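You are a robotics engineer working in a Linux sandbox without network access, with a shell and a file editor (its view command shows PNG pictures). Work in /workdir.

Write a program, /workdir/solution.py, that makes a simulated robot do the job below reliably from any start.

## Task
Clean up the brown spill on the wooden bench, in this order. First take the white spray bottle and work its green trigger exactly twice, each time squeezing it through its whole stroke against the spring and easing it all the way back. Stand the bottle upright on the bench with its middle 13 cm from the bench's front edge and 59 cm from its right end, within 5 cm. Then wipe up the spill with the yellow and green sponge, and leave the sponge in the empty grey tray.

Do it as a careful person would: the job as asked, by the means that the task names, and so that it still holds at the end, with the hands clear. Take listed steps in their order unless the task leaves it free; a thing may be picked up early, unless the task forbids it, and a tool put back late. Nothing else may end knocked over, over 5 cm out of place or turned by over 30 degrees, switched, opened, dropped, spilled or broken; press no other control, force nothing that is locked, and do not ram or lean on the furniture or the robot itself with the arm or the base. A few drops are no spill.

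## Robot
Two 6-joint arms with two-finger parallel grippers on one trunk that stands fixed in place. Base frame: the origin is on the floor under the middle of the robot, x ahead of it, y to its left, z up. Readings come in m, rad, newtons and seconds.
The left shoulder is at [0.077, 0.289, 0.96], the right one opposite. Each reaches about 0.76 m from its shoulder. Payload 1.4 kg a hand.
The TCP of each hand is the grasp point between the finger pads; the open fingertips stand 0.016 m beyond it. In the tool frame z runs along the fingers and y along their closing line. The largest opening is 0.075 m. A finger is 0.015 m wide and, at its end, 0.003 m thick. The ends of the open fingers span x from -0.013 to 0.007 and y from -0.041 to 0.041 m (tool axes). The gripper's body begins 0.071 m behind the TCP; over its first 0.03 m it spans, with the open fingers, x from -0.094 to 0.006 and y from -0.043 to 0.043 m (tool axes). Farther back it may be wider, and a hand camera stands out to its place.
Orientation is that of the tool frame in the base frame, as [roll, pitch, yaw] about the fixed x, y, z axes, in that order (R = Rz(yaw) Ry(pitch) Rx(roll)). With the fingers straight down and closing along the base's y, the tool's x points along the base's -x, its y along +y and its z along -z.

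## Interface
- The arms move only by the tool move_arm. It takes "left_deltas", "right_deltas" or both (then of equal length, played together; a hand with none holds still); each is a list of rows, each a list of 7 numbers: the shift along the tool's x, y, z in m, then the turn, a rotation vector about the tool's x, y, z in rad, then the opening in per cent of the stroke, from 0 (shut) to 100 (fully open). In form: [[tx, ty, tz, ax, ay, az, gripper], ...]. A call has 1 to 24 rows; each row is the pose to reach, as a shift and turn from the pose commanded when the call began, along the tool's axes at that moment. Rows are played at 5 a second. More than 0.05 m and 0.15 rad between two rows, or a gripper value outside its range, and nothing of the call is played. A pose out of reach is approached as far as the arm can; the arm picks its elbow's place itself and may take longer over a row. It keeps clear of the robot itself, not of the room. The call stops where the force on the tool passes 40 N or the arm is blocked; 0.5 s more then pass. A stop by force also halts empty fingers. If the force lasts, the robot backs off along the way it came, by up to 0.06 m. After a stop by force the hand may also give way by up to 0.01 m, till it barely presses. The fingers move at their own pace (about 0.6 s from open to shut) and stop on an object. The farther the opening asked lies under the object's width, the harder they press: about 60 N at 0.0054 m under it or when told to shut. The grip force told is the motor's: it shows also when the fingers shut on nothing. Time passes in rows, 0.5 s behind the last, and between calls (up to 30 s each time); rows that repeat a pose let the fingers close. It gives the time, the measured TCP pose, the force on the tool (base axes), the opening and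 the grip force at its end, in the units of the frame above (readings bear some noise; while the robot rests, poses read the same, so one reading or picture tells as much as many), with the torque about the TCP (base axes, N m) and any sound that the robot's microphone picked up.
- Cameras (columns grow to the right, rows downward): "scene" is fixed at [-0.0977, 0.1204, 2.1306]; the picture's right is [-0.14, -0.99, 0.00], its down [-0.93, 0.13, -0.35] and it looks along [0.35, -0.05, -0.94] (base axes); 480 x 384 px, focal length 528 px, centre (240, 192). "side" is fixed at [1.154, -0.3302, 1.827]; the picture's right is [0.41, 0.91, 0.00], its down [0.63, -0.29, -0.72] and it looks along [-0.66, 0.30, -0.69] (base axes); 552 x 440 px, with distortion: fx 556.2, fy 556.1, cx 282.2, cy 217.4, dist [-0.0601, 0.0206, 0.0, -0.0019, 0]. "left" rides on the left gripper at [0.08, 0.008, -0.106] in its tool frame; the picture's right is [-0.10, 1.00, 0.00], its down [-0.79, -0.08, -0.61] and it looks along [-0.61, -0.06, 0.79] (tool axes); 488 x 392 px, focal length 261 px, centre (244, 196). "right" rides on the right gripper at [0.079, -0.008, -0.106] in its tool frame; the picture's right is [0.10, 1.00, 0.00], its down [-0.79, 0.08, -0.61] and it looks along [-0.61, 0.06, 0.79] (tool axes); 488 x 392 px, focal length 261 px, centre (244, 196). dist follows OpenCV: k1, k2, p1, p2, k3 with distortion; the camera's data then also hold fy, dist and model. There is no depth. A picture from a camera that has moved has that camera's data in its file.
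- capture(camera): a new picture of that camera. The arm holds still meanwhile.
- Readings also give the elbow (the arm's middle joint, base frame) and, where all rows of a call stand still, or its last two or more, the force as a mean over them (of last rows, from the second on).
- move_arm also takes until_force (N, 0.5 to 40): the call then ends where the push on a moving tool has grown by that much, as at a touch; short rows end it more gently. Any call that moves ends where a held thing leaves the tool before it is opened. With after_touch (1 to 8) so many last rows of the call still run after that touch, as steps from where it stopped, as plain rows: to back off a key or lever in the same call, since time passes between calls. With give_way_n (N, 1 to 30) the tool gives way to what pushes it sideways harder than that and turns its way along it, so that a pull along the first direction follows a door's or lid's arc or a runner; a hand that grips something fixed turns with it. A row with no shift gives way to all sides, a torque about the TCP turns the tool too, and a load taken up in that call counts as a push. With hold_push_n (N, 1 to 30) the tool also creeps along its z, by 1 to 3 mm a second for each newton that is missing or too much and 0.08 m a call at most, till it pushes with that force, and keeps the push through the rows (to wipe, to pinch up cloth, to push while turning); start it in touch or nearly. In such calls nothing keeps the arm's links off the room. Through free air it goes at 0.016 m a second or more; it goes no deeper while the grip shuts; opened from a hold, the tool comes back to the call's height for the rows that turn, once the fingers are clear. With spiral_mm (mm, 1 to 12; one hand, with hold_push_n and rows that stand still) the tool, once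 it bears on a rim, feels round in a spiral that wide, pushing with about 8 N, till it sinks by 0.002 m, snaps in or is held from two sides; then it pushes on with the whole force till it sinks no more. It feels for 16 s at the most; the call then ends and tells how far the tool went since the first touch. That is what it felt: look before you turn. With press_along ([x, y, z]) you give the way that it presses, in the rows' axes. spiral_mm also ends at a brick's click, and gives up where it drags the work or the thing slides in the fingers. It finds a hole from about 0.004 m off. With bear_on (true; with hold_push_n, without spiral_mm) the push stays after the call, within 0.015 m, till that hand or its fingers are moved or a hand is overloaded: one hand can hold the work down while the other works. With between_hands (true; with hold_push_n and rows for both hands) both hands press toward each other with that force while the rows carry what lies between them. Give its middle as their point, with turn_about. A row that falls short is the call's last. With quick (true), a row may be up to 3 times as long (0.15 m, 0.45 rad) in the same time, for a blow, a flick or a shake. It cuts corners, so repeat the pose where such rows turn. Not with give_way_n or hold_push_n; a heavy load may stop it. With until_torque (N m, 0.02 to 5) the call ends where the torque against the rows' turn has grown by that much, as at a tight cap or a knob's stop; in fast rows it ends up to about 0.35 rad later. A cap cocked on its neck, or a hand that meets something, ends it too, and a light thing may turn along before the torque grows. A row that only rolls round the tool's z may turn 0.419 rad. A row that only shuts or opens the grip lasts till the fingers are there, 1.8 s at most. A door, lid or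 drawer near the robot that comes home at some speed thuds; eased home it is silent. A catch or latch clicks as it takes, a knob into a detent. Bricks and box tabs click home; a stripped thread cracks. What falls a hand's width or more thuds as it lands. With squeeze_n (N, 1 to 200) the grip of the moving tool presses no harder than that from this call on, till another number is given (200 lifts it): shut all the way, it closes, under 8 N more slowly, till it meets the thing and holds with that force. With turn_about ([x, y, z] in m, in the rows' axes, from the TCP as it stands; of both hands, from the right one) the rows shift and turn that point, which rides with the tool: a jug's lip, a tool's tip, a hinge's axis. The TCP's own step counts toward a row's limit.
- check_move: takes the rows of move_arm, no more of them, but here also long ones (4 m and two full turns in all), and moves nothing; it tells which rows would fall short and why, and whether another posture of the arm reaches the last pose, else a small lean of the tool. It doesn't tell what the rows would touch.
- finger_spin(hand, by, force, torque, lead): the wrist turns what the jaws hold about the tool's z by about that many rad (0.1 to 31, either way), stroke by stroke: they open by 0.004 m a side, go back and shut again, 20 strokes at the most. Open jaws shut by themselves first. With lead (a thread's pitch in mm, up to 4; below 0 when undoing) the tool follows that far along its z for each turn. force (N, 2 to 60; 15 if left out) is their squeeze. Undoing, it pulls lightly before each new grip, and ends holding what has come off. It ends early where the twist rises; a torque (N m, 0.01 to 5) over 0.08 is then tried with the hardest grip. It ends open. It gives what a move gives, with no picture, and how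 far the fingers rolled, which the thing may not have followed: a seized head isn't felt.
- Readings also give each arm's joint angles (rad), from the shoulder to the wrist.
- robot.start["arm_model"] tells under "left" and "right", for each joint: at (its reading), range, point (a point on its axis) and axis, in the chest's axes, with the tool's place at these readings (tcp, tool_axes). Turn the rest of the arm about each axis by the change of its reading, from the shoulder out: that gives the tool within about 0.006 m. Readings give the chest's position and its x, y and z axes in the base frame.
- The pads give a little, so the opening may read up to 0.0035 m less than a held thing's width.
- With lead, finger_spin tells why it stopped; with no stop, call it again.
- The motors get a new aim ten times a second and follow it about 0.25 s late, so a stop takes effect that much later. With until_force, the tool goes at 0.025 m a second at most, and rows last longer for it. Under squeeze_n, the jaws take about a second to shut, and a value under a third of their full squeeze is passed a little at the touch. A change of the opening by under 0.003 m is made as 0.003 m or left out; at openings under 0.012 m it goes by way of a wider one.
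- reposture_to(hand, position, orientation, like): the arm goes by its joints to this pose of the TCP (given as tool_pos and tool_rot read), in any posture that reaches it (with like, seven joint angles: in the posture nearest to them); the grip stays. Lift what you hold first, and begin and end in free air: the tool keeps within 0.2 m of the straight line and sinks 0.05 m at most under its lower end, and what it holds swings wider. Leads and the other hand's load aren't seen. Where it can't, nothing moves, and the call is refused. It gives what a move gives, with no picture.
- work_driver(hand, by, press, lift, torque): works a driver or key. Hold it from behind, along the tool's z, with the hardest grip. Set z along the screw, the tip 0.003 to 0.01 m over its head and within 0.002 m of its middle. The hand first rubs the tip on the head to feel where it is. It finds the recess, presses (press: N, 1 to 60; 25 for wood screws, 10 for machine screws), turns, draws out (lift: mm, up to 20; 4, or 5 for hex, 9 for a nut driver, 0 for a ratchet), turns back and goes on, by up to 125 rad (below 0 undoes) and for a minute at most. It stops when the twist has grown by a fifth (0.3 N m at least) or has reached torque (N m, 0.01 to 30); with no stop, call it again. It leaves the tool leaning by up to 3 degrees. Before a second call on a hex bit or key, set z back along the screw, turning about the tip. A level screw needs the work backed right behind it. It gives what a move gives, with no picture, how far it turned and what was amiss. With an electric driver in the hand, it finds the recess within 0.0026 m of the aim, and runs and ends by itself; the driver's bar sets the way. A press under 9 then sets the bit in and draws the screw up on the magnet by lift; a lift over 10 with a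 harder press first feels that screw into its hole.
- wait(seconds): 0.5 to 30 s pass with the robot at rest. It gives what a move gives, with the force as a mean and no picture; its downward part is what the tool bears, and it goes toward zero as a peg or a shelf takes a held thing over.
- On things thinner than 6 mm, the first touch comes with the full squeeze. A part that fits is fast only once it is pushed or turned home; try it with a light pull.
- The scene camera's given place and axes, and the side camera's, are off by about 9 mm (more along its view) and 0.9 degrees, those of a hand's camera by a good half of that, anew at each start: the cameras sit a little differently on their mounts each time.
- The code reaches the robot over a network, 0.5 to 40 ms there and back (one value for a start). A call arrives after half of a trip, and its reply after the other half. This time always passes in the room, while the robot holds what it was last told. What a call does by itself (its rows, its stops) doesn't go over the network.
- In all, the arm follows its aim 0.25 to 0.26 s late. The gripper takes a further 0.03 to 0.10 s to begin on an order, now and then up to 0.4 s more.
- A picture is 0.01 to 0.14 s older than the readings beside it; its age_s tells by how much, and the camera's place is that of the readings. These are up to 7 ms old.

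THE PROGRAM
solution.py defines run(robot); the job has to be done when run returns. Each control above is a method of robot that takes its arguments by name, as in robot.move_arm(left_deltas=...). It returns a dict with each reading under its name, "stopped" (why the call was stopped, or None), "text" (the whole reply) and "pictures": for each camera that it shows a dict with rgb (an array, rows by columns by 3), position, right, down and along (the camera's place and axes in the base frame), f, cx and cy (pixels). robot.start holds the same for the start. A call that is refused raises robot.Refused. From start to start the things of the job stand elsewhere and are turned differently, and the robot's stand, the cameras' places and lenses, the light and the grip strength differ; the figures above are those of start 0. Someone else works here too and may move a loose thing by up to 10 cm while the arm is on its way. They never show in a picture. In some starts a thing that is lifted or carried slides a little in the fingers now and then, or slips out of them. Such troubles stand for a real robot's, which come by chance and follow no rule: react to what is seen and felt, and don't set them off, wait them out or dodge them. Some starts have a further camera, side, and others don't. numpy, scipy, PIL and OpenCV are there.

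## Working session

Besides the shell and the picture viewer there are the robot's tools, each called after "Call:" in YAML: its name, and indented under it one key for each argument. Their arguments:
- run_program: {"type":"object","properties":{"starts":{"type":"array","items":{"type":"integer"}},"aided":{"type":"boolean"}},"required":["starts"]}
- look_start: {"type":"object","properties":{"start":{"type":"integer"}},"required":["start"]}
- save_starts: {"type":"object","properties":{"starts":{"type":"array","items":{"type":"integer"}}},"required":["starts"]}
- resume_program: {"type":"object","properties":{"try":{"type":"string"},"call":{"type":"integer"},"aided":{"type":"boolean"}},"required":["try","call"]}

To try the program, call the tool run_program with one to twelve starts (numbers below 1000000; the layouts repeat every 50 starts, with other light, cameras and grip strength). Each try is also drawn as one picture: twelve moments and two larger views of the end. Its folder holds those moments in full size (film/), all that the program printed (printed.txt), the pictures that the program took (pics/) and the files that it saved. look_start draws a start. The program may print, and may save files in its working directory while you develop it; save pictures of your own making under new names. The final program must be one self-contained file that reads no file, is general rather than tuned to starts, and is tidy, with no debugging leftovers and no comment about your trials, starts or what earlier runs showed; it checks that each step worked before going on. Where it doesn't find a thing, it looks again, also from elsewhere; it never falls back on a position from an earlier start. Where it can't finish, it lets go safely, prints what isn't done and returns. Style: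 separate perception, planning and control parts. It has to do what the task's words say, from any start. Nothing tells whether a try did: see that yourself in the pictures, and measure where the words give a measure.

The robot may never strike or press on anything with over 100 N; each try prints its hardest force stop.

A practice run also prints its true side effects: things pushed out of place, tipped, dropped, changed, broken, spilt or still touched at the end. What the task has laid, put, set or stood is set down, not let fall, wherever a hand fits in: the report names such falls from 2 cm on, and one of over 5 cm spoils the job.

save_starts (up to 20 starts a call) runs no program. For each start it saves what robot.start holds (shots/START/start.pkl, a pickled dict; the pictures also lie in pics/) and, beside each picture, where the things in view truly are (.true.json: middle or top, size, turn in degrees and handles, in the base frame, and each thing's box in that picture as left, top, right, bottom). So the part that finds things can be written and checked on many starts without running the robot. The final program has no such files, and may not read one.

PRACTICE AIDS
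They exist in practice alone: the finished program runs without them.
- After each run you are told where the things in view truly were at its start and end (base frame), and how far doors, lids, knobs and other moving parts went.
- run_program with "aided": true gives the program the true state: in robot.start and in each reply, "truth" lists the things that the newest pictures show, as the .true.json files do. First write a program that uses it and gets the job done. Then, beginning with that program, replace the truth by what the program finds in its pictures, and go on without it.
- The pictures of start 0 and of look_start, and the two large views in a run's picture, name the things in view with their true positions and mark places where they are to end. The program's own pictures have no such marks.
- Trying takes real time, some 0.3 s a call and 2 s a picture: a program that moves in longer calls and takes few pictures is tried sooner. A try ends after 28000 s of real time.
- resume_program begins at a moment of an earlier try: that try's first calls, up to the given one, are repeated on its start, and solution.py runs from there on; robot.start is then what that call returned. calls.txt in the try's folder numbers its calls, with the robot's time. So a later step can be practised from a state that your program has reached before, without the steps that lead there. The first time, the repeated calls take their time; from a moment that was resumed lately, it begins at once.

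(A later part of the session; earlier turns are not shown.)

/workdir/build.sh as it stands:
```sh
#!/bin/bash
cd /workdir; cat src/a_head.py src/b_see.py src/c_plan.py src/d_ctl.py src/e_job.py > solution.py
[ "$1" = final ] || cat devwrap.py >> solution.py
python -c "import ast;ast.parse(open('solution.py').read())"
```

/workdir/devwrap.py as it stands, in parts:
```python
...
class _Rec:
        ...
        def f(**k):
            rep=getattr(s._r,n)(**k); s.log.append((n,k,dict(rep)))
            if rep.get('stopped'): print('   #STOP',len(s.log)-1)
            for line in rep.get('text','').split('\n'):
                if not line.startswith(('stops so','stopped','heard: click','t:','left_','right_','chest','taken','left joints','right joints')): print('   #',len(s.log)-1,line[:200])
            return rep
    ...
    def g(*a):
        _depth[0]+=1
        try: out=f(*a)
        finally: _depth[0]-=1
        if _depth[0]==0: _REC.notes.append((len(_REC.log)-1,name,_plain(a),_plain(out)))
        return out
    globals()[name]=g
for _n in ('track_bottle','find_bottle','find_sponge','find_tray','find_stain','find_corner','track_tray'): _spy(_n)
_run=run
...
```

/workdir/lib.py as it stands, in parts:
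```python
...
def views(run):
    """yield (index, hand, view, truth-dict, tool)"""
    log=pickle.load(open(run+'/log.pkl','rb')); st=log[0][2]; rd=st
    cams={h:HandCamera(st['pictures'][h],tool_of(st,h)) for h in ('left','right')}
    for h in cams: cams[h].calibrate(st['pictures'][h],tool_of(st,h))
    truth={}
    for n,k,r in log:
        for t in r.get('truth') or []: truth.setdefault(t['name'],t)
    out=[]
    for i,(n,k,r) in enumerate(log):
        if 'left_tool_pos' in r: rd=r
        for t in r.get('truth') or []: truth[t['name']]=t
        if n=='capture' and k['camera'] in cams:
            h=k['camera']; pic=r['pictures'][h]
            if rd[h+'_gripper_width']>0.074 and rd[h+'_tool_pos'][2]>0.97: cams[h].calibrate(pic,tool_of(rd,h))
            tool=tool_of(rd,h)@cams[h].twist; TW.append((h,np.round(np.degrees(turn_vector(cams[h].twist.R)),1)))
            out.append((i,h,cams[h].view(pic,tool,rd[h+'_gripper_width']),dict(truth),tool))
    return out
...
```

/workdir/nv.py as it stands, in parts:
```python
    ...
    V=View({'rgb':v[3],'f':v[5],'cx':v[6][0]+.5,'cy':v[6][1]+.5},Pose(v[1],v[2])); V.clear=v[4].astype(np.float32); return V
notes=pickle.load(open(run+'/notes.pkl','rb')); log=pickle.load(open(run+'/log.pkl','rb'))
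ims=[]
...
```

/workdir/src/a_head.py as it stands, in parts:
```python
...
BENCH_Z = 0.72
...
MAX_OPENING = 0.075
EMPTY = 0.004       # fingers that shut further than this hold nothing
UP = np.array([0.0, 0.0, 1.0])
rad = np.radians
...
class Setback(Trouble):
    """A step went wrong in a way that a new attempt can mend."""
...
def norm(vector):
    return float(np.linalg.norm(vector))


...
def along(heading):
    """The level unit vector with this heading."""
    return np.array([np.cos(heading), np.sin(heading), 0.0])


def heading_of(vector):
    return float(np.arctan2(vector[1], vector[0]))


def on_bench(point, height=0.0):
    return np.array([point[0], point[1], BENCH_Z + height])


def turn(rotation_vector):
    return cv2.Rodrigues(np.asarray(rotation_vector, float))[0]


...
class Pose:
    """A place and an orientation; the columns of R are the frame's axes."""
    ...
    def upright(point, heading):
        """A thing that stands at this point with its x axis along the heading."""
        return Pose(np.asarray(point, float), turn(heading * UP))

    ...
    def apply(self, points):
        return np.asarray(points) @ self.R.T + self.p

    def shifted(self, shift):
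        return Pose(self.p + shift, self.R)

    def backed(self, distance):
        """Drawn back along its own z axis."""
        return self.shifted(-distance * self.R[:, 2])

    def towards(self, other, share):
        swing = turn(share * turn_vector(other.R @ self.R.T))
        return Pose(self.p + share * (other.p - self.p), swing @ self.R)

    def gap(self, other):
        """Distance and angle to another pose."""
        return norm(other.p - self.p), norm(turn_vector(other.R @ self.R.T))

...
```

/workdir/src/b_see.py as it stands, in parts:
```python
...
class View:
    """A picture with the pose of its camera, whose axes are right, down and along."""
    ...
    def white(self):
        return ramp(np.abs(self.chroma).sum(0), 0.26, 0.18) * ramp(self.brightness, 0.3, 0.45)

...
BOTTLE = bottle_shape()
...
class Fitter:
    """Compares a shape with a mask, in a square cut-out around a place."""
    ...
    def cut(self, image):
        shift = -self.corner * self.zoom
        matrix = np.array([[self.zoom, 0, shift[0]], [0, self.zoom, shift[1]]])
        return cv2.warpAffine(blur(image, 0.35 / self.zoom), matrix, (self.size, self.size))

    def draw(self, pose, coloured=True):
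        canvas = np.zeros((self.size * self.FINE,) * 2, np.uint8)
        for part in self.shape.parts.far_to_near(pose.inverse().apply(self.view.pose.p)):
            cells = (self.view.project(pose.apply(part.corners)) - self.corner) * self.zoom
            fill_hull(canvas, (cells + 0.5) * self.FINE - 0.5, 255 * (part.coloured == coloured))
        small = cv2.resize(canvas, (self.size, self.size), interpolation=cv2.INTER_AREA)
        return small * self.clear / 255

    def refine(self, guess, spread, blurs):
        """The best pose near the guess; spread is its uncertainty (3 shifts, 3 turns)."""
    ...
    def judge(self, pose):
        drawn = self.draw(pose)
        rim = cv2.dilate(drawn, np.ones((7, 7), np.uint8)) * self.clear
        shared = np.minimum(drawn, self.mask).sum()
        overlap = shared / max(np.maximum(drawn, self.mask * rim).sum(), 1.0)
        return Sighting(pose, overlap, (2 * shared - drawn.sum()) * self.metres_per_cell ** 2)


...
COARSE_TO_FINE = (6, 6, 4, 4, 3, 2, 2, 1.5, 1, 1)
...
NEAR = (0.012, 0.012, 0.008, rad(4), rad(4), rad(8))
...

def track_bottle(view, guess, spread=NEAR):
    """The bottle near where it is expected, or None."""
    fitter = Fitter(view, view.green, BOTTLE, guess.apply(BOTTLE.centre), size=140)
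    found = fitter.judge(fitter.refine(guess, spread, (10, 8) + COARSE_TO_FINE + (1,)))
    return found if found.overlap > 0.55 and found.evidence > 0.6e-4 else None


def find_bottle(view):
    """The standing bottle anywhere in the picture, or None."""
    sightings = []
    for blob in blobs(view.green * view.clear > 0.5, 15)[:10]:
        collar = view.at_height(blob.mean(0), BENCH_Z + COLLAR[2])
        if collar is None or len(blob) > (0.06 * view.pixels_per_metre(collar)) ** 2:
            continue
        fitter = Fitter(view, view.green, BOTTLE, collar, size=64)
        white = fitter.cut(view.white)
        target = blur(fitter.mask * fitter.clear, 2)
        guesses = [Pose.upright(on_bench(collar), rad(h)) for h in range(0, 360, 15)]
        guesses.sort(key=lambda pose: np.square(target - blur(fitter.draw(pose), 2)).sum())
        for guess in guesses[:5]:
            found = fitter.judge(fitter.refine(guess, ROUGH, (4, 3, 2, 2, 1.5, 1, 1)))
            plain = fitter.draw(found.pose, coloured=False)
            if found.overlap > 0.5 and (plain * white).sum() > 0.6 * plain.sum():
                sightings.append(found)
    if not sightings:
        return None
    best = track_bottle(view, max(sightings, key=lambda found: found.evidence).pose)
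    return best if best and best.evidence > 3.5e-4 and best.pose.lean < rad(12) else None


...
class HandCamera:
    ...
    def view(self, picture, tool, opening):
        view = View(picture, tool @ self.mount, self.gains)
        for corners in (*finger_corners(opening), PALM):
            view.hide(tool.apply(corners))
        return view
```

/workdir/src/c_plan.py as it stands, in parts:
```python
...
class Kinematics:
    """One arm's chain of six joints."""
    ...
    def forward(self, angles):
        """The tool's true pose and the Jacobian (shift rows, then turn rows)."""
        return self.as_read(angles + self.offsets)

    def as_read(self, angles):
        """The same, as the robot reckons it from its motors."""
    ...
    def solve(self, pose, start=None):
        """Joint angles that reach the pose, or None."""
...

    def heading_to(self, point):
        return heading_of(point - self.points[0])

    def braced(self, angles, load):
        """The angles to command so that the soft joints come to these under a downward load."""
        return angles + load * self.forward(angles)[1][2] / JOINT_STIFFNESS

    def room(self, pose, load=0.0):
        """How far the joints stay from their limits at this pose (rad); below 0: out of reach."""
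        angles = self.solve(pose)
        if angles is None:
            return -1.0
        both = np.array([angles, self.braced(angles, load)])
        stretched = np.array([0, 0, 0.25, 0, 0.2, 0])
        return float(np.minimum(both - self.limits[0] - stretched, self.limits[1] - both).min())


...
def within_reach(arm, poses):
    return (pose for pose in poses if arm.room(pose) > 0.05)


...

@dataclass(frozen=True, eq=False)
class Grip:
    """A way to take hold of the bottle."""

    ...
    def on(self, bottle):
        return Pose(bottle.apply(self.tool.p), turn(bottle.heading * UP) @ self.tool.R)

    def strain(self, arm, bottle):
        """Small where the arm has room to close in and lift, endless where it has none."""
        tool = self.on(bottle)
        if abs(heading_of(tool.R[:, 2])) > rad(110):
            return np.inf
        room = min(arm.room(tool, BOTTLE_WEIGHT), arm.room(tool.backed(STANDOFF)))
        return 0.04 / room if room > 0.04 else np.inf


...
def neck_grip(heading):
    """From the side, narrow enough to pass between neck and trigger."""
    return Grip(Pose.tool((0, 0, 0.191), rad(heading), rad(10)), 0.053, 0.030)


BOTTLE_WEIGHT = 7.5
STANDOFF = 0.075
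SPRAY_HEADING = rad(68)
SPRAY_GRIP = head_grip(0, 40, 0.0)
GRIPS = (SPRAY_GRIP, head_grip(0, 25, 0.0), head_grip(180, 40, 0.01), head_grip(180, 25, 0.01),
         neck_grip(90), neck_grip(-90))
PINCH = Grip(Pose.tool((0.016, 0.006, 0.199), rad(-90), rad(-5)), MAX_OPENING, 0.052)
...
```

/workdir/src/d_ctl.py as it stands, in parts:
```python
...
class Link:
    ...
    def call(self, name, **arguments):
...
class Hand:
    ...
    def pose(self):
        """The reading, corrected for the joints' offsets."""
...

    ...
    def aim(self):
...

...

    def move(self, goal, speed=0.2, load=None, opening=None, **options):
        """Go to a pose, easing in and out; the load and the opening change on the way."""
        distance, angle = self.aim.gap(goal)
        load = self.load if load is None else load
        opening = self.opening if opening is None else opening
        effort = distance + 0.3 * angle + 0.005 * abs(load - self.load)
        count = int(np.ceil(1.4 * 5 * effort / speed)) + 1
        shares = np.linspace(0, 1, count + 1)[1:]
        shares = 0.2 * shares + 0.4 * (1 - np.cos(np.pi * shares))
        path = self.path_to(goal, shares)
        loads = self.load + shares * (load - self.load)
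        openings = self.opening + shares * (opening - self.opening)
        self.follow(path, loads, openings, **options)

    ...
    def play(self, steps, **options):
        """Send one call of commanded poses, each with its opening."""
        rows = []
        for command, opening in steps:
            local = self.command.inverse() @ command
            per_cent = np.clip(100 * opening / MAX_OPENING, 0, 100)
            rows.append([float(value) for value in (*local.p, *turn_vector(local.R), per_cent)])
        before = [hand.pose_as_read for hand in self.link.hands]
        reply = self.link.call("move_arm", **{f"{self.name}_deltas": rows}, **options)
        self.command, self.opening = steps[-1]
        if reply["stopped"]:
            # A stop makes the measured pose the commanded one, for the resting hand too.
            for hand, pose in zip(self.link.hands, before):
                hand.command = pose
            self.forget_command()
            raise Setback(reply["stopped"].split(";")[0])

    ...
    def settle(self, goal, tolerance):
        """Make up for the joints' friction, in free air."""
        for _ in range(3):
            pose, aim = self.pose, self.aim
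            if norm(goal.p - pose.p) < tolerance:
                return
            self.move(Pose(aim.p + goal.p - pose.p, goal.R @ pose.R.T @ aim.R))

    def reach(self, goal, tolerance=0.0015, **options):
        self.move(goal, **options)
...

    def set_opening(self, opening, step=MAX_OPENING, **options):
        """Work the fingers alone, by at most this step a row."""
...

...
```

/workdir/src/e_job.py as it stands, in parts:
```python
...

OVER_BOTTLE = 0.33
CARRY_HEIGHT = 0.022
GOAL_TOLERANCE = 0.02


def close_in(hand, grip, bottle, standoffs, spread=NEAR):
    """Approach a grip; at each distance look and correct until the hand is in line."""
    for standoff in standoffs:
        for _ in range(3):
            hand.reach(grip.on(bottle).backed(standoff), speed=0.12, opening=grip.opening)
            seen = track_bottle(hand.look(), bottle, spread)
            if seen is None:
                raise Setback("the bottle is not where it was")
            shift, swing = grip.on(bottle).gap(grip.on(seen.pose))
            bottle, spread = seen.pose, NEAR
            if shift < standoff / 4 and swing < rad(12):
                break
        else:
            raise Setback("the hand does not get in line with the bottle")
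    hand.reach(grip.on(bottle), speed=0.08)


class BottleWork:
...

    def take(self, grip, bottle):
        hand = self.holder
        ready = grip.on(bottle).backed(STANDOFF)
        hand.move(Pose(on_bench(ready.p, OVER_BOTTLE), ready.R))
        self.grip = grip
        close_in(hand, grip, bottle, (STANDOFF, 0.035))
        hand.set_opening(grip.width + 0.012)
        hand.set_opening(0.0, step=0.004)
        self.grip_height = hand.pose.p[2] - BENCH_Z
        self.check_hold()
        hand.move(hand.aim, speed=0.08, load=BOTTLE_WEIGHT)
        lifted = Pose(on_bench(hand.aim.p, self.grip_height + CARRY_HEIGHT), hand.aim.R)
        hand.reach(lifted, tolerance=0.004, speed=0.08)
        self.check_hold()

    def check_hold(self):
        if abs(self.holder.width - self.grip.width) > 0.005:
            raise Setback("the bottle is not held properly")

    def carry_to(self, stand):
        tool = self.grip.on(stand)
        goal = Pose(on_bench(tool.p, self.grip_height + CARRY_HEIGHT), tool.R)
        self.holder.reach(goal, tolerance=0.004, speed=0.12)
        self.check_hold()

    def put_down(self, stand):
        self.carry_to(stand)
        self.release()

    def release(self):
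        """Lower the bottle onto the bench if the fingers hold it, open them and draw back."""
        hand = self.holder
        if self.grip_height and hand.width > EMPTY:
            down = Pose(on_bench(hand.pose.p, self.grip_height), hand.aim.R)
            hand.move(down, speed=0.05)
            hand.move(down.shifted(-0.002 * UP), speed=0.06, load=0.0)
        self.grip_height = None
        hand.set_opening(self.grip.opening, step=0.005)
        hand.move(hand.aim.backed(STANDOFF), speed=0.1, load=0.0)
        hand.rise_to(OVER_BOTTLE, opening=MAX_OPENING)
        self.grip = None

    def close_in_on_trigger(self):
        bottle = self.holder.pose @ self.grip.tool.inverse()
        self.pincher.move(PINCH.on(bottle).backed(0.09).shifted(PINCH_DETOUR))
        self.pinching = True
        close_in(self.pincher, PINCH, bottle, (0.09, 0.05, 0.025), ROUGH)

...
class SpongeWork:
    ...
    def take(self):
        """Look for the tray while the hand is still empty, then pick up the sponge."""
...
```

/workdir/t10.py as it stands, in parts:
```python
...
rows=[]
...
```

```bash
cd /workdir && python t10.py | cut -c1-150 | tail -42
```

```text
013_start4 34 n=19 gap 52 9.8 moved 102/88 dq [-0.   -0.06 -0.03 -0.07 -0.06  0.  ] 
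014_start5 169 n=24 gap 53 8.1 moved 118/111 dq [ 0.   -0.04 -0.05 -0.05  0.01  0.  ] 
014_start5 170 n=2 gap 53 8.3 moved 3/3 dq [ 0.   -0.04 -0.05 -0.05  0.01 -0.  ] 
014_start8 115 n=10 gap 53 10.6 moved 26/20 dq [ 0.   -0.03 -0.05 -0.1   0.04  0.  ] 
014_start0 33 n=22 gap 53 12.0 moved 50/42 dq [-0.   -0.02 -0.04 -0.14 -0.03 -0.  ] 
014_start0 32 n=2 gap 53 11.7 moved 9/7 dq [-0.   -0.05 -0.04 -0.12  0.02 -0.01] 
014_start5 84 n=5 gap 54 8.3 moved 36/21 dq [-0.   -0.03 -0.06 -0.05  0.    0.  ] 
014_start1 33 n=5 gap 54 9.9 moved 58/3 dq [ 0.   -0.04 -0.04 -0.09 -0.03  0.  ] 
014_start8 116 n=2 gap 55 11.1 moved 5/3 dq [ 0.01 -0.03 -0.05 -0.11  0.05 -0.  ] 
013_start1 33 n=5 gap 55 10.0 moved 58/2 dq [ 0.   -0.05 -0.03 -0.1  -0.03  0.  ] 
014_start1 67 n=11 gap 55 10.7 moved 29/27 dq [ 0.   -0.03 -0.05 -0.11  0.03  0.01] 
014_start0 34 n=2 gap 56 12.6 moved 4/1 dq [-0.01 -0.02 -0.05 -0.14 -0.04 -0.  ] 
013_start4 62 n=7 gap 56 10.6 moved 17/15 dq [ 0.   -0.03 -0.05 -0.1   0.03  0.01] 
011_start1 65 n=11 gap 56 10.8 moved 30/25 dq [ 0.   -0.03 -0.04 -0.11  0.03  0.  ] 
011_start1 34 n=4 gap 58 9.9 moved 25/17 dq [ 0.   -0.05 -0.04 -0.08 -0.03  0.01] 
014_start8 114 n=24 gap 59 11.3 moved 89/82 dq [ 0.01 -0.03 -0.05 -0.12  0.02  0.  ] 
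014_start1 34 n=3 gap 59 10.2 moved 23/17 dq [ 0.   -0.05 -0.04 -0.08 -0.03  0.  ] 
014_start1 66 n=24 gap 60 11.7 moved 98/84 dq [-0.   -0.04 -0.03 -0.13 -0.01  0.  ] 
014_start25 200 n=5 gap 60 12.0 moved 65/1 dq [ 0.   -0.04 -0.03 -0.14 -0.02  0.  ] stopped in row 5 (right hand): the arm was blocked; the
014_start8 56 n=5 gap 60 12.8 moved 61/4 dq [-0.   -0.03 -0.04 -0.15 -0.01  0.01] 
011_start1 64 n=24 gap 60 11.4 moved 102/90 dq [ 0.01 -0.04 -0.04 -0.12  0.    0.01] 
013_start4 61 n=24 gap 61 11.3 moved 98/92 dq [ 0.   -0.04 -0.05 -0.1   0.02  0.  ] 
014_start25 148 n=5 gap 63 12.4 moved 72/1 dq [ 0.   -0.03 -0.03 -0.16 -0.02  0.  ] stopped in row 5 (right hand): the arm was blocked; the
014_start25 173 n=5 gap 65 12.6 moved 69/1 dq [ 0.   -0.04 -0.04 -0.15 -0.02  0.  ] stopped in row 5 (right hand): the arm was blocked; the
014_start5 55 n=5 gap 66 11.2 moved 79/4 dq [-0.   -0.03 -0.04 -0.12  0.    0.  ] 
013_start4 31 n=5 gap 68 11.7 moved 66/3 dq [ 0.   -0.05 -0.04 -0.11 -0.01 -0.  ] 
014_start8 57 n=3 gap 74 15.1 moved 22/8 dq [-0.   -0.05 -0.04 -0.17  0.01  0.  ] 
014_start25 100 n=5 gap 75 13.8 moved 77/1 dq [ 0.   -0.04 -0.04 -0.16 -0.01  0.  ] stopped in row 5 (right hand): the arm was blocked; the
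014_start25 125 n=5 gap 75 14.0 moved 75/1 dq [ 0.   -0.04 -0.04 -0.16 -0.02  0.  ] stopped in row 5 (right hand): the arm was blocked; the
013_start1 34 n=3 gap 76 10.1 moved 22/65 dq [ 0.   -0.05 -0.11 -0.01 -0.03  0.  ] stopped in row 3 (right hand): the held thing left the 
014_start25 75 n=5 gap 76 13.9 moved 80/1 dq [ 0.   -0.04 -0.04 -0.17 -0.    0.01] stopped in row 5 (right hand): the arm was blocked; the
014_start5 32 n=5 gap 76 13.2 moved 82/4 dq [-0.   -0.04 -0.04 -0.15  0.01 -0.  ] 
014_start8 58 n=2 gap 76 15.3 moved 12/10 dq [-0.   -0.05 -0.04 -0.18  0.01 -0.  ] 
013_start4 32 n=3 gap 76 12.3 moved 17/8 dq [ 0.   -0.06 -0.06 -0.1  -0.01 -0.  ] 
014_start25 52 n=5 gap 79 14.3 moved 81/1 dq [ 0.   -0.04 -0.04 -0.17 -0.    0.01] stopped in row 5 (right hand): the arm was blocked; the
013_start4 33 n=2 gap 80 12.9 moved 12/8 dq [ 0.01 -0.06 -0.06 -0.1  -0.01 -0.  ] 
014_start5 56 n=5 gap 89 13.8 moved 35/11 dq [-0.   -0.06 -0.06 -0.11  0.    0.  ] 
014_start25 31 n=5 gap 92 16.4 moved 83/0 dq [ 0.   -0.05 -0.05 -0.19 -0.01  0.  ] stopped in row 5 (right hand): the arm was blocked; the
014_start5 57 n=2 gap 98 15.0 moved 9/12 dq [-0.01 -0.07 -0.08 -0.12 -0.01 -0.  ] stopped in row 2 (right hand): the arm was blocked; the
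014_start5 33 n=4 gap 100 13.2 moved 25/5 dq [-0.   -0.06 -0.11 -0.06  0.01 -0.  ] stopped in row 4 (right hand): the arm was blocked; the
[[-2.5831 -1.5359  0.0349 -1.5359  0.0349 -2.0595]
 [ 3.0194  2.0595  3.0543  1.5359  3.1067  2.0595]]
```

```bash
cd /workdir && cat > t13.py <<'EOF'
from lib import *
def unview(v):
    V=View({'rgb':v[3],'f':v[5],'cx':v[6][0]+.5,'cy':v[6][1]+.5},Pose(v[1],v[2])); V.clear=v[4].astype(np.float32); return V
for run in sys.argv[1:]:
    if not os.path.exists(run+'/notes.pkl'): continue
    notes=pickle.load(open(run+'/notes.pkl','rb')); log=pickle.load(open(run+'/log.pkl','rb'))
    s=run[5:]+': '
    for i,name,a,o in notes:
        if name!='track_bottle': continue
        cam=log[i][1]['camera'][0]
        if o is None: s+=f' {i}{cam}:None'; continue
        V=unview(a[0]); P=Pose(o[1],o[2]); f=Fitter(V,V.green,BOTTLE,P.apply(BOTTLE.centre),size=140)
        pl=f.draw(P,coloured=False); w=(pl*f.cut(V.white)).sum()/pl.sum()
        s+=f' {i}{cam}:o{o[3]*100:.0f}/w{w*100:.0f}/l{np.degrees(P.lean):.0f}'
    print(s)
EOF
python t13.py runs/013_* runs/014_*
```

```text
013_start1:  23r:o86/w98/l2 26r:o89/w98/l2
013_start4:  21r:o84/w98/l2 24r:o85/w99/l2 40l:o86/w86/l1 43l:o87/w84/l1 46l:o82/w84/l1
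014_start0:  20r:o89/w93/l2 25r:o91/w92/l2
014_start1:  23r:o85/w98/l2 26r:o89/w98/l2 43l:o85/w89/l2 46l:o86/w89/l0 51l:o81/w88/l0
014_start25:  21r:o90/w93/l1 24r:o91/w92/l0 44r:o90/w94/l1 47r:o91/w92/l0 67r:o90/w93/l1 70r:o91/w93/l1 90r:o90/w95/l1 95r:o91/w93/l0 115r:o90/w96/l2 118r:o91/w94/l1 138r:o90/w96/l2 141r:o91/w95/l1 163r:o89/w96/l2 167r:o91/w95/l1 188r:o89/w96/l1 193r:o90/w94/l1
014_start3: 
014_start5:  22r:o91/w94/l2 27r:o92/w86/l2 46r:o91/w94/l2 50r:o92/w87/l2 71r:o93/w93/l1 76r:o93/w87/l1 97r:o90/w90/l2 101r:o90/w89/l1 128r:o80/w98/l2 132r:o88/w97/l2 145l:o86/w94/l1 150l:o86/w94/l1 155l:o83/w93/l2
014_start8:  22r:o56/w16/l4 25r:o59/w14/l8 28r:o71/w19/l10 31r:o72/w20/l11 48r:o91/w89/l2 51r:o90/w88/l2 73r:o66/w93/l3 78r:o88/w94/l2 94l:o87/w81/l0 97l:o86/w83/l1 100l:o84/w83/l2
```

```bash
cd /workdir && python - <<'EOF'
import re
def sub(path, old, new, count=1):
    s=open(path).read()
    assert s.count(old)>=1, (path, old[:60])
    assert count!=1 or s.count(old)==1, (path,'multiple',old[:60])
    open(path,'w').write(s.replace(old,new))

# ---- perception
sub('src/b_see.py','''def track_bottle(view, guess, spread=NEAR):
    """The bottle near where it is expected, or None."""
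    fitter = Fitter(view, view.green, BOTTLE, guess.apply(BOTTLE.centre), size=140)
    found = fitter.judge(fitter.refine(guess, spread, (10, 8) + COARSE_TO_FINE + (1,)))
    return found if found.overlap > 0.55 and found.evidence > 0.6e-4 else None
''','''def is_standing_bottle(fitter, pose):
    """Whether a fit of the green parts is upright and has white where the bottle is white."""
    plain = fitter.draw(pose, coloured=False)
    return pose.lean < rad(15) and (plain * fitter.cut(fitter.view.white)).sum() > 0.6 * plain.sum()


def track_bottle(view, guess, spread=NEAR):
    """The bottle near where it is expected, or None."""
    fitter = Fitter(view, view.green, BOTTLE, guess.apply(BOTTLE.centre), size=140)
    found = fitter.judge(fitter.refine(guess, spread, (10, 8) + COARSE_TO_FINE + (1,)))
    good = found.overlap > 0.6 and found.evidence > 0.6e-4
    return found if good and is_standing_bottle(fitter, found.pose) else None
''')
sub('src/b_see.py','''        white = fitter.cut(view.white)
''','')
sub('src/b_see.py','''            plain = fitter.draw(found.pose, coloured=False)
            if found.overlap > 0.5 and (plain * white).sum() > 0.6 * plain.sum():
''','''            if found.overlap > 0.5 and is_standing_bottle(fitter, found.pose):
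''')
sub('src/b_see.py','''best.evidence > 3.5e-4 and best.pose.lean < rad(12) else None''','''best.evidence > 3.5e-4 else None''')

# ---- planning
sub('src/c_plan.py','''    def heading_to(self, point):
''','''    def path(self, start, goal, shares):
        """Joint angles along the straight line, or evenly between both ends if that is barred."""
        path, first = [start], self.forward(start)[0]
        for share in shares:
            path.append(self.solve(first.towards(goal, share), path[-1]))
            if path[-1] is None:
                last = self.solve(goal)
                if last is None:
                    raise Setback(f"the hand cannot reach {np.round(goal.p, 2)}")
                return [start + part * (last - start) for part in shares]
        return path[1:]

    def heading_to(self, point):
''')
sub('src/c_plan.py','''    def room(self, pose, load=0.0):
''','''    def sag(self, pose, load):
        """How far the tool gives way under a downward load."""
        angles = self.solve(pose)
        return 0.0 if angles is None else self.forward(self.braced(angles, load))[0].gap(pose)[0]

    def room(self, pose, load=0.0):
''')
sub('src/c_plan.py','''@dataclass(frozen=True, eq=False)
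class Grip:
''','''def standing_off(arm, tool, distance, height=None):
    """The hand drawn back level, at another height if given, and tilted as the reach demands."""
    place = tool.p - distance * along(heading_of(tool.R[:, 2]))
    place = place if height is None else on_bench(place, height)
    poses = [Pose(place, tool.R @ turn((0, tilt, 0))) for tilt in rad([0, 8, -8, 16, -16, 24, -24])]
    return next(within_reach(arm, poses), poses[0])


def pause_in_carry(arm, tool):
    """Pose and load for a halt over this pose, at which the bottle stands on the bench.

    An arm that rests far below its command counts as blocked, so where it would sag too much the
    bench bears part of the weight.
    """
    sag = arm.sag(tool, BOTTLE_WEIGHT)
    if sag < MOST_SAG:
        return tool.shifted(0.015 * UP), BOTTLE_WEIGHT
    return tool, BOTTLE_WEIGHT * MOST_SAG / sag


@dataclass(frozen=True, eq=False)
class Grip:
''')
sub('src/c_plan.py','''        room = min(arm.room(tool, BOTTLE_WEIGHT), arm.room(tool.backed(STANDOFF)))
        return 0.04 / room if room > 0.04 else np.inf
''','''        room = min(arm.room(tool), arm.room(tool.shifted(CARRY_HEIGHT * UP), BOTTLE_WEIGHT))
        way_in = (standing_off(arm, tool, STANDOFF, height) for height in (None, OVER_BOTTLE))
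        return 0.04 / room if room > 0.04 and all(arm.room(p) > 0 for p in way_in) else np.inf
''')
sub('src/c_plan.py','''Pose.tool((0, 0, 0.191), rad(heading)''','''Pose.tool((0, 0, 0.189), rad(heading)''')
sub('src/c_plan.py','''BOTTLE_WEIGHT = 7.5
STANDOFF = 0.075
''','''BOTTLE_WEIGHT = 7.5
MOST_SAG = 0.05
CARRY_HEIGHT = 0.035
OVER_BOTTLE = 0.33
STANDOFF = 0.075
''')

# ---- control
s=open('src/d_ctl.py').read()
a=s.index('    def move(self, goal'); b=s.index('        rows = []\n')
s=s[:a]+'''    def move(self, goal, speed=0.2, load=None, opening=None):
        """Go to a pose; the load that the arm is braced for and the opening change on the way."""
        distance, angle = self.aim.gap(goal)
        load = self.load if load is None else load
        effort = distance + 0.3 * angle + 0.005 * abs(load - self.load)
        self.travel([(goal, load, int(np.ceil(7 * effort / speed)) + 1)], opening)

    def travel(self, legs, opening=None):
        """Go through legs (goal, load, number of rows), easing in and out of each."""
        path, loads = [self.aimed_angles], [self.load]
        for goal, load, count in legs:
            shares = np.linspace(0, 1, count + 1)[1:]
            shares = 0.2 * shares + 0.4 * (1 - np.cos(np.pi * shares))
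            path += self.arm.path(path[-1], goal, shares)
            loads += list(loads[-1] + shares * (load - loads[-1]))
        openings = np.linspace(self.opening, self.opening if opening is None else opening, len(path))
        steps, previous = [], self.command
        for angles, load, width in zip(path[1:], loads[1:], openings[1:]):
            command = self.arm.as_read(self.arm.braced(angles, load))[0]
            distance, angle = previous.gap(command)
            count = int(max(distance / 0.045, angle / 0.135)) + 1
            steps += [(previous.towards(command, (i + 1) / count), width) for i in range(count)]
            previous = command
        self.aimed_angles, self.load = path[-1], loads[-1]
        for first in range(0, len(steps), self.ROWS_PER_CALL):
            self.play(steps[first:first + self.ROWS_PER_CALL])

    def play(self, steps, **options):
        """Send one call of commanded poses, each with its opening."""
'''+s[b:]
open('src/d_ctl.py','w').write(s)
sub('src/d_ctl.py','''            if norm(goal.p - pose.p) < tolerance:
                return
''','''            if norm(goal.p - pose.p) < tolerance:
                return
            if norm(goal.p - pose.p) > 0.035:
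                raise Setback(f"the {self.name} hand is held up")
''')

# ---- job
sub('src/e_job.py','''OVER_BOTTLE = 0.33
CARRY_HEIGHT = 0.022
GOAL_TOLERANCE = 0.02
''','''GOAL_TOLERANCE = 0.02
''')
sub('src/e_job.py','''            hand.reach(grip.on(bottle).backed(standoff), speed=0.12, opening=grip.opening)
''','''            ready = standing_off(hand.arm, grip.on(bottle), standoff)
            hand.reach(ready, speed=0.12, opening=grip.opening)
''')
s=open('src/e_job.py').read()
a=s.index('    def take(self, grip, bottle):'); b=s.index('    def close_in_on_trigger')
s=s[:a]+'''    def take(self, grip, bottle):
        hand = self.holder
        hand.move(standing_off(hand.arm, grip.on(bottle), STANDOFF, OVER_BOTTLE))
        self.grip = grip
        close_in(hand, grip, bottle, (STANDOFF, 0.035))
        hand.set_opening(grip.width + 0.012)
        hand.set_opening(0.0, step=0.004)
        self.grip_height = hand.pose.p[2] - BENCH_Z
        self.check_hold()
        hand.move(hand.aim, speed=0.08, load=0.6 * pause_in_carry(hand.arm, hand.aim)[1])

    def check_hold(self):
        if abs(self.holder.width - self.grip.width) > 0.005:
            raise Setback("the bottle is not held properly")

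    def at_grip_height(self, tool):
        return Pose(on_bench(tool.p, self.grip_height), tool.R)

    def hop(self, tool):
        """Lift the bottle, carry it a short way and let it sink to a pause, all in one call."""
        hand, lift = self.holder, CARRY_HEIGHT * UP
        hand.travel([(self.at_grip_height(hand.aim).shifted(lift), BOTTLE_WEIGHT, 5),
                     (tool.shifted(lift), BOTTLE_WEIGHT, 14),
                     (*pause_in_carry(hand.arm, tool), 5)])
        self.check_hold()

    def carry_to(self, stand):
        hand = self.holder
        start, goal = self.at_grip_height(hand.aim), self.at_grip_height(self.grip.on(stand))
        distance, angle = start.gap(goal)
        shares = np.linspace(0, 1, int((distance + 0.3 * angle) / 0.33) + 2)[1:-1]
        for tool in within_reach(hand.arm, [start.towards(goal, share) for share in shares]):
            self.hop(tool)
        self.hop(goal)
        error = goal.p - self.at_grip_height(hand.pose).p
        if norm(error) > 0.012:
            self.hop(goal.shifted(error))

    def put_down(self, stand):
        self.carry_to(stand)
        self.release()

    def release(self):
        """Lower the bottle onto the bench if the fingers hold it, open them and draw back."""
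        hand = self.holder
        if self.grip_height and hand.width > EMPTY:
            down = self.at_grip_height(Pose(hand.pose.p, hand.aim.R))
            hand.move(down, speed=0.05, load=min(hand.load, 0.6 * BOTTLE_WEIGHT))
            hand.move(down.shifted(-0.002 * UP), speed=0.06, load=0.0)
        self.grip_height = None
        hand.set_opening(self.grip.opening, step=0.005)
        hand.move(standing_off(hand.arm, hand.aim, STANDOFF), speed=0.1, load=0.0)
        hand.move(standing_off(hand.arm, hand.aim, 0.0, OVER_BOTTLE), opening=MAX_OPENING)
        self.grip = None

'''+s[b:]
open('src/e_job.py','w').write(s)
EOF
./build.sh && cat > t14.py <<'EOF'
from lib import *
st=pickle.load(open('shots/0/start.pkl','rb'))
chest=Pose(np.array(st["chest position"]),np.array(st["chest axes"]).T)
R=Kinematics(st['arm_model']['right'],chest)
t=time.time()
for spot in [(0.36,-0.25),(0.40,-0.2),(0.42,-0.18),(0.40,-0.1),(0.5,-0.25),(0.5,-0.1),(0.6,-0.2),(0.62,-0.05),(0.68,-0.1),(0.68,-0.3),(0.72,-0.2)]:
    s=''
    for h in range(-180,180,10):
        b=Pose.upright(on_bench(spot),rad(h))
        st_=[g.strain(R,b) for g in GRIPS]
        s+=('S' if np.isfinite(st_[0]) else str(int(np.argmin(st_))) if np.isfinite(min(st_)) else '.')
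    print(spot,s)
print(time.time()-t)
EOF
python t14.py
```

```text
(0.36, -0.25) 22222224.....4SSSSSSSSSSS5.....52222
(0.4, -0.2) 22222222444444SSSSSSSSSSSS5555552222
(0.42, -0.18) 22222222444444SSSSSSSSSSSSS555552222
(0.4, -0.1) 222222222244444SSSSSSSSSSSSS55555222
(0.5, -0.25) 2222224444444SSSSSSSSSSSS55555522222
(0.5, -0.1) 222222224444444SSSSSSSSSSSS555555222
(0.6, -0.2) 33322244444444SSSSSSSSSSS55555553223
(0.62, -0.05) 333333344444444411SSSSSS155555555533
(0.68, -0.1) 333333444444444441111111555555555533
(0.68, -0.3) 3333344444444411SSSSS115555555553333
(0.72, -0.2) 333334444444444411111115555555555533
14.643561363220215
```

Call:
run_program:
  starts: [25,0,3,5,8,9]
  aided: true

```text
start 25: the program ran to its end; ended at 261 s after 140 calls; force stops 0; side effects: none; picture: runs/021_start25/film.png
truly, at the start (base frame, m): spray bottle trigger middle [0.571, -0.155, 0.945], turned to -0.0 degrees (shut 0.0, open 20.0); spray bottle middle [0.58, -0.191, 0.855], turned -75.0 degrees; bench front strip top [0.55, 0.0, 0.72], turned -90.0 degrees; sponge middle [0.551, 0.094, 0.736]; fittings tray middle [0.574, 0.363, 0.742], turned -88.0 degrees
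truly, at the end (base frame, m): spray bottle trigger middle [0.561, -0.333, 0.945], turned to -0.0 degrees (shut 0.0, open 20.0); spray bottle middle [0.526, -0.321, 0.855], turned 161.0 degrees; bench front strip top [0.55, 0.0, 0.72], turned -90.0 degrees; sponge middle [0.575, 0.364, 0.74]; fittings tray middle [0.574, 0.363, 0.742], turned -88.0 degrees
truly, parts that move: spray bottle trigger turns from 0 (shut) to 20 (open) degrees: -0 at the start, -0 to 20 on the way, -0 at the end; screwdriver reverse button slides from 0 (shut) to 3 (open) mm: -0 at the start, -0 to -0 on the way, -0 at the end; screwdriver forward button slides from 0 (shut) to 3 (open) mm: -0 at the start, -0 to -0 on the way, -0 at the end; screwdriver bit holder turns from 0 (shut) to 360 (open) degrees: 0 at the start, 0 to 0 on the way, 0 at the end
The job is done.

start 0: the program ran to its end; ended at 229 s after 122 calls; force stops 0; side effects: sponge was laid on the spill, not wiped over it; picture: runs/021_start0/film.png
truly, at the start (base frame, m): spray bottle trigger middle [0.394, -0.169, 0.945], turned to -0.0 degrees (shut 0.0, open 20.0); spray bottle middle [0.403, -0.133, 0.855], turned 75.0 degrees; bench front strip top [0.45, 0.05, 0.72], turned -90.0 degrees; sponge middle [0.386, 0.132, 0.736]; fittings tray middle [0.397, 0.394, 0.742], turned -121.0 degrees
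truly, at the end (base frame, m): spray bottle trigger middle [0.444, -0.193, 0.945], turned to -0.0 degrees (shut 0.0, open 20.0); spray bottle middle [0.417, -0.168, 0.855], turned 136.0 degrees; bench front strip top [0.45, 0.05, 0.72], turned -90.0 degrees; sponge middle [0.386, 0.132, 0.736]; fittings tray middle [0.397, 0.394, 0.742], turned -121.0 degrees
truly, parts that move: spray bottle trigger turns from 0 (shut) to 20 (open) degrees: -0 at the start, -0 to -0 on the way, -0 at the end
Giving up: the bottle could not be turned to the hand. Not done: spraying twice, standing the bottle at its place, wiping up the spill, leaving the sponge in the tray.

start 3: the program ran to its end; ended at 265 s after 137 calls; force stops 0; side effects: none; picture: runs/021_start3/film.png
truly, at the start (base frame, m): spray bottle trigger middle [0.437, -0.211, 0.945], turned to -0.0 degrees (shut 0.0, open 20.0); spray bottle middle [0.419, -0.178, 0.855], turned 118.0 degrees; bench front strip top [0.5, 0.0, 0.72], turned -90.0 degrees; sponge middle [0.449, 0.125, 0.736]; fittings tray middle [0.457, 0.337, 0.742], turned -60.0 degrees
truly, at the end (base frame, m): spray bottle trigger middle [0.513, -0.317, 0.945], turned to -0.0 degrees (shut 0.0, open 20.0); spray bottle middle [0.478, -0.305, 0.855], turned 160.0 degrees; bench front strip top [0.5, 0.0, 0.72], turned -90.0 degrees; sponge middle [0.46, 0.343, 0.74]; fittings tray middle [0.457, 0.337, 0.742], turned -60.0 degrees
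truly, parts that move: spray bottle trigger turns from 0 (shut) to 20 (open) degrees: -0 at the start, -0 to 20 on the way, -0 at the end; screwdriver reverse button slides from 0 (shut) to 3 (open) mm: -0 at the start, -0 to -0 on the way, -0 at the end; screwdriver forward button slides from 0 (shut) to 3 (open) mm: -0 at the start, -0 to -0 on the way, -0 at the end; screwdriver bit holder turns from 0 (shut) to 360 (open) degrees: 0 at the start, 0 to 0 on the way, 0 at the end
The job is done.

start 5: the program ran to its end; ended at 310 s after 162 calls; force stops 0; side effects: none; picture: runs/021_start5/film.png
truly, at the start (base frame, m): spray bottle trigger middle [0.58, -0.123, 0.945], turned to -0.0 degrees (shut 0.0, open 20.0); spray bottle middle [0.616, -0.12, 0.855], turned 5.0 degrees; bench front strip top [0.55, 0.1, 0.72], turned -90.0 degrees; sponge middle [0.517, 0.186, 0.736]; fittings tray middle [0.498, 0.448, 0.742], turned 153.0 degrees
truly, at the end (base frame, m): spray bottle trigger middle [0.569, -0.199, 0.945], turned to -0.0 degrees (shut 0.0, open 20.0); spray bottle middle [0.533, -0.206, 0.855], turned -170.0 degrees; bench front strip top [0.55, 0.1, 0.72], turned -90.0 degrees; sponge middle [0.493, 0.452, 0.74]; fittings tray middle [0.498, 0.448, 0.742], turned 153.0 degrees
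truly, parts that move: spray bottle trigger turns from 0 (shut) to 20 (open) degrees: -0 at the start, -0 to 20 on the way, -0 at the end; screwdriver reverse button slides from 0 (shut) to 3 (open) mm: -0 at the start, -0 to -0 on the way, -0 at the end; screwdriver forward button slides from 0 (shut) to 3 (open) mm: -0 at the start, -0 to -0 on the way, -0 at the end; screwdriver bit holder turns from 0 (shut) to 360 (open) degrees: 0 at the start, 0 to 0 on the way, 0 at the end
The job is done.

start 8: the program ran to its end; ended at 222 s after 117 calls; force stops 0; side effects: none; picture: runs/021_start8/film.png
truly, at the start (base frame, m): spray bottle trigger middle [0.502, -0.129, 0.945], turned to -0.0 degrees (shut 0.0, open 20.0); spray bottle middle [0.493, -0.165, 0.855], turned -106.0 degrees; bench front strip top [0.45, 0.05, 0.72], turned -90.0 degrees; sponge middle [0.515, 0.137, 0.736]; fittings tray middle [0.43, 0.35, 0.742], turned 33.0 degrees
truly, at the end (base frame, m): spray bottle trigger middle [0.47, -0.283, 0.945], turned to -0.0 degrees (shut 0.0, open 20.0); spray bottle middle [0.438, -0.265, 0.855], turned 151.0 degrees; bench front strip top [0.45, 0.05, 0.72], turned -90.0 degrees; sponge middle [0.428, 0.342, 0.74]; fittings tray middle [0.43, 0.35, 0.742], turned 33.0 degrees
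truly, parts that move: spray bottle trigger turns from 0 (shut) to 20 (open) degrees: -0 at the start, -0 to 20 on the way, -0 at the end; screwdriver reverse button slides from 0 (shut) to 3 (open) mm: -0 at the start, -0 to -0 on the way, -0 at the end; screwdriver forward button slides from 0 (shut) to 3 (open) mm: -0 at the start, -0 to -0 on the way, -0 at the end; screwdriver bit holder turns from 0 (shut) to 360 (open) degrees: 0 at the start, 0 to 0 on the way, 0 at the end
The job is done.

start 9: the program ran to its end; ended at 278 s after 143 calls; force stops 0; side effects: none; picture: runs/021_start9/film.png
truly, at the start (base frame, m): spray bottle trigger middle [0.452, -0.101, 0.945], turned to -0.0 degrees (shut 0.0, open 20.0); spray bottle middle [0.483, -0.122, 0.855], turned -34.0 degrees; bench front strip top [0.55, 0.05, 0.72], turned -90.0 degrees; sponge middle [0.498, 0.17, 0.736]; fittings tray middle [0.562, 0.363, 0.742], turned 160.0 degrees
truly, at the end (base frame, m): spray bottle trigger middle [0.574, -0.246, 0.945], turned to -0.0 degrees (shut 0.0, open 20.0); spray bottle middle [0.538, -0.253, 0.855], turned -170.0 degrees; bench front strip top [0.55, 0.05, 0.72], turned -90.0 degrees; sponge middle [0.555, 0.371, 0.74]; fittings tray middle [0.562, 0.363, 0.742], turned 160.0 degrees
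truly, parts that move: spray bottle trigger turns from 0 (shut) to 20 (open) degrees: -0 at the start, -0 to 20 on the way, -0 at the end; screwdriver reverse button slides from 0 (shut) to 3 (open) mm: -0 at the start, -0 to -0 on the way, -0 at the end; screwdriver forward button slides from 0 (shut) to 3 (open) mm: -0 at the start, -0 to -0 on the way, -0 at the end; screwdriver bit holder turns from 0 (shut) to 360 (open) degrees: 0 at the start, 0 to 0 on the way, 0 at the end
The job is done.
```

```bash
cd /workdir && python lg.py runs/021_start0 14 122 r | cut -c1-150 | awk '/ff=[1-9]/ || /capt/' | head -60; python nv.py runs/021_start0 v/a.png 6 0.5 | cut -c1-150
```

```text
14 capt cam=right
16 capt cam=right
20 capt cam=right
22 capt cam=right
26 move r13 |[ 0.401 -0.129  0.909] h-13 d9 w=0.0316 ff=57 F=[-2 -1  1] B[0.404, -0.133, 0.855] y75 t0 f0.72
27 move r3 |[ 0.401 -0.128  0.911] h-13 d9 w=0.0316 ff=58 F=[-2 -1 -5] B[0.404, -0.133, 0.855] y75 t0 f0.72
28 move r24 |[ 0.412 -0.145  0.913] h19 d9 w=0.0316 ff=58 F=[ 0  2 -1] B[0.414, -0.148, 0.856] y107 t2 f0.72
29 move r24 |[ 0.419 -0.166  0.925] h50 d10 w=0.0316 ff=58 F=[ 0  0 -4] B[0.422, -0.166, 0.868] y138 t2 f0.732
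30 move r6 |[ 0.418 -0.165  0.912] h50 d9 w=0.0316 ff=57 F=[-2 -1  1] B[0.421, -0.166, 0.856] y138 t3 f0.72
31 move r4 |[ 0.418 -0.165  0.911] h50 d9 w=0.0316 ff=57 F=[-1  0 -1] B[0.421, -0.166, 0.856] y138 t3 f0.719
36 capt cam=right
42 capt cam=right
47 capt cam=right
53 move r13 |[ 0.413 -0.167  0.91 ] h44 d10 w=0.0321 ff=60 F=[-1 -1  0] B[0.417, -0.169, 0.855] y134 t0 f0.72
54 move r3 |[ 0.413 -0.167  0.912] h44 d10 w=0.0321 ff=60 F=[ 1  0 -7] B[0.417, -0.169, 0.855] y134 t0 f0.72
55 move r24 |[ 0.419 -0.166  0.924] h50 d10 w=0.0321 ff=59 F=[ 1 -1 -3] B[0.421, -0.166, 0.867] y140 t0 f0.732
56 move r6 |[ 0.418 -0.164  0.911] h50 d10 w=0.0321 ff=60 F=[0 0 0] B[0.422, -0.166, 0.855] y141 t0 f0.72
57 move r4 |[ 0.418 -0.165  0.909] h50 d10 w=0.0321 ff=60 F=[-2  0  4] B[0.422, -0.166, 0.855] y141 t0 f0.72
62 capt cam=right
68 capt cam=right
71 capt cam=right
75 move r13 |[ 0.416 -0.165  0.91 ] h48 d10 w=0.0321 ff=58 F=[-2 -1  0] B[0.42, -0.167, 0.855] y138 t0 f0.72
76 move r3 |[ 0.417 -0.165  0.911] h48 d9 w=0.0321 ff=58 F=[-1  0 -3] B[0.42, -0.166, 0.855] y138 t0 f0.72
77 move r24 |[ 0.418 -0.166  0.926] h49 d10 w=0.0321 ff=59 F=[-2 -1 -3] B[0.421, -0.167, 0.868] y140 t1 f0.733
78 move r6 |[ 0.418 -0.166  0.911] h50 d10 w=0.0321 ff=59 F=[-3  0  2] B[0.421, -0.167, 0.855] y141 t1 f0.72
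79 move r4 |[ 0.418 -0.166  0.91 ] h50 d9 w=0.0321 ff=59 F=[-3  0  4] B[0.421, -0.166, 0.855] y141 t1 f0.72
84 capt cam=right
88 capt cam=right
91 capt cam=right
95 move r13 |[ 0.415 -0.166  0.911] h49 d10 w=0.0321 ff=58 F=[-2  0  1] B[0.418, -0.168, 0.855] y138 t0 f0.72
96 move r3 |[ 0.415 -0.166  0.912] h49 d9 w=0.0321 ff=59 F=[-2 -1 -2] B[0.419, -0.168, 0.855] y138 t0 f0.72
97 move r24 |[ 0.419 -0.166  0.927] h49 d10 w=0.0321 ff=58 F=[ 2  1 -4] B[0.421, -0.167, 0.869] y138 t1 f0.733
98 move r6 |[ 0.418 -0.165  0.913] h50 d10 w=0.0321 ff=58 F=[-2  1  0] B[0.421, -0.167, 0.855] y139 t1 f0.72
99 move r4 |[ 0.418 -0.165  0.911] h50 d9 w=0.0321 ff=58 F=[-1  0  5] B[0.421, -0.166, 0.855] y139 t1 f0.72
104 capt cam=right
108 capt cam=right
111 capt cam=right
115 move r13 |[ 0.414 -0.166  0.911] h47 d10 w=0.0321 ff=58 F=[-3 -1  1] B[0.418, -0.168, 0.855] y136 t0 f0.72
116 move r3 |[ 0.415 -0.165  0.912] h48 d9 w=0.0321 ff=58 F=[-1  0 -5] B[0.419, -0.167, 0.855] y136 t0 f0.72
117 move r24 |[ 0.418 -0.165  0.927] h50 d10 w=0.0321 ff=58 F=[-1  1 -5] B[0.421, -0.166, 0.869] y138 t1 f0.733
118 move r6 |[ 0.417 -0.165  0.912] h50 d10 w=0.0321 ff=58 F=[-2  0  0] B[0.42, -0.166, 0.855] y139 t1 f0.72
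119 move r4 |[ 0.417 -0.164  0.911] h50 d10 w=0.0321 ff=58 F=[-3  0  4] B[0.42, -0.166, 0.855] y139 t1 f0.72
4 find_corner [ 0.318 -0.846  0.72 ]
6 find_corner [ 0.318 -0.846  0.72 ]
9 find_stain [(929, array([ 0.479, -0.018]))] 0.87
14 find_bottle [ 0.408 -0.136  0.942] h=-105 lean=0.6 o=0.86 e=13.9 pivot err [ 7.  6. -6.] dh=0 tilt=0
16 find_bottle [ 0.41  -0.138  0.942] h=-104 lean=1.5 o=0.91 e=16.9 pivot err [ 9.  3. -6.] dh=1 tilt=0
20 track_bottle [ 0.401 -0.141  0.945] h=-104 lean=2.5 o=0.90 e=7.2 pivot err [ 1.  0. -3.] dh=1 tilt=0
22 track_bottle [ 0.401 -0.141  0.945] h=-103 lean=2.4 o=0.91 e=6.6 pivot err [ 1.  0. -4.] dh=2 tilt=0
36 find_bottle [ 0.432 -0.171  0.944] h=-47 lean=1.4 o=0.88 e=12.6 pivot err [ 8.  5. -3.] dh=-2 tilt=0
42 track_bottle [ 0.425 -0.175  0.95 ] h=-46 lean=0.9 o=0.89 e=7.1 pivot err [2. 1. 2.] dh=-1 tilt=0
47 track_bottle [ 0.424 -0.176  0.948] h=-46 lean=0.7 o=0.90 e=6.9 pivot err [ 1. -1.  0.] dh=-1 tilt=0
62 find_bottle [ 0.436 -0.167  0.943] h=-44 lean=1.6 o=0.88 e=12.3 pivot err [ 9.  4. -4.] dh=-2 tilt=0
68 track_bottle [ 0.427 -0.174  0.949] h=-42 lean=1.1 o=0.88 e=7.6 pivot err [ 1. -2.  1.] dh=-0 tilt=0
71 track_bottle [ 0.426 -0.174  0.948] h=-42 lean=0.9 o=0.91 e=6.8 pivot err [-0. -2. -0.] dh=-0 tilt=0
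84 find_bottle [ 0.434 -0.169  0.944] h=-45 lean=1.4 o=0.88 e=12.4 pivot err [ 9.  4. -3.] dh=-3 tilt=0
88 track_bottle [ 0.426 -0.175  0.949] h=-41 lean=1.1 o=0.89 e=7.9 pivot err [ 2. -1.  2.] dh=1 tilt=0
91 track_bottle [ 0.424 -0.175  0.947] h=-41 lean=1.1 o=0.89 e=6.6 pivot err [ 1. -0. -0.] dh=1 tilt=0
104 find_bottle [ 0.434 -0.17   0.944] h=-47 lean=1.6 o=0.88 e=12.5 pivot err [ 8.  3. -3.] dh=-3 tilt=0
108 track_bottle [ 0.428 -0.173  0.95 ] h=-43 lean=1.1 o=0.89 e=7.5 pivot err [3. 1. 3.] dh=1 tilt=0
111 track_bottle [ 0.425 -0.174  0.948] h=-42 lean=0.5 o=0.90 e=7.1 pivot err [ 1. -1.  0.] dh=2 tilt=0
```

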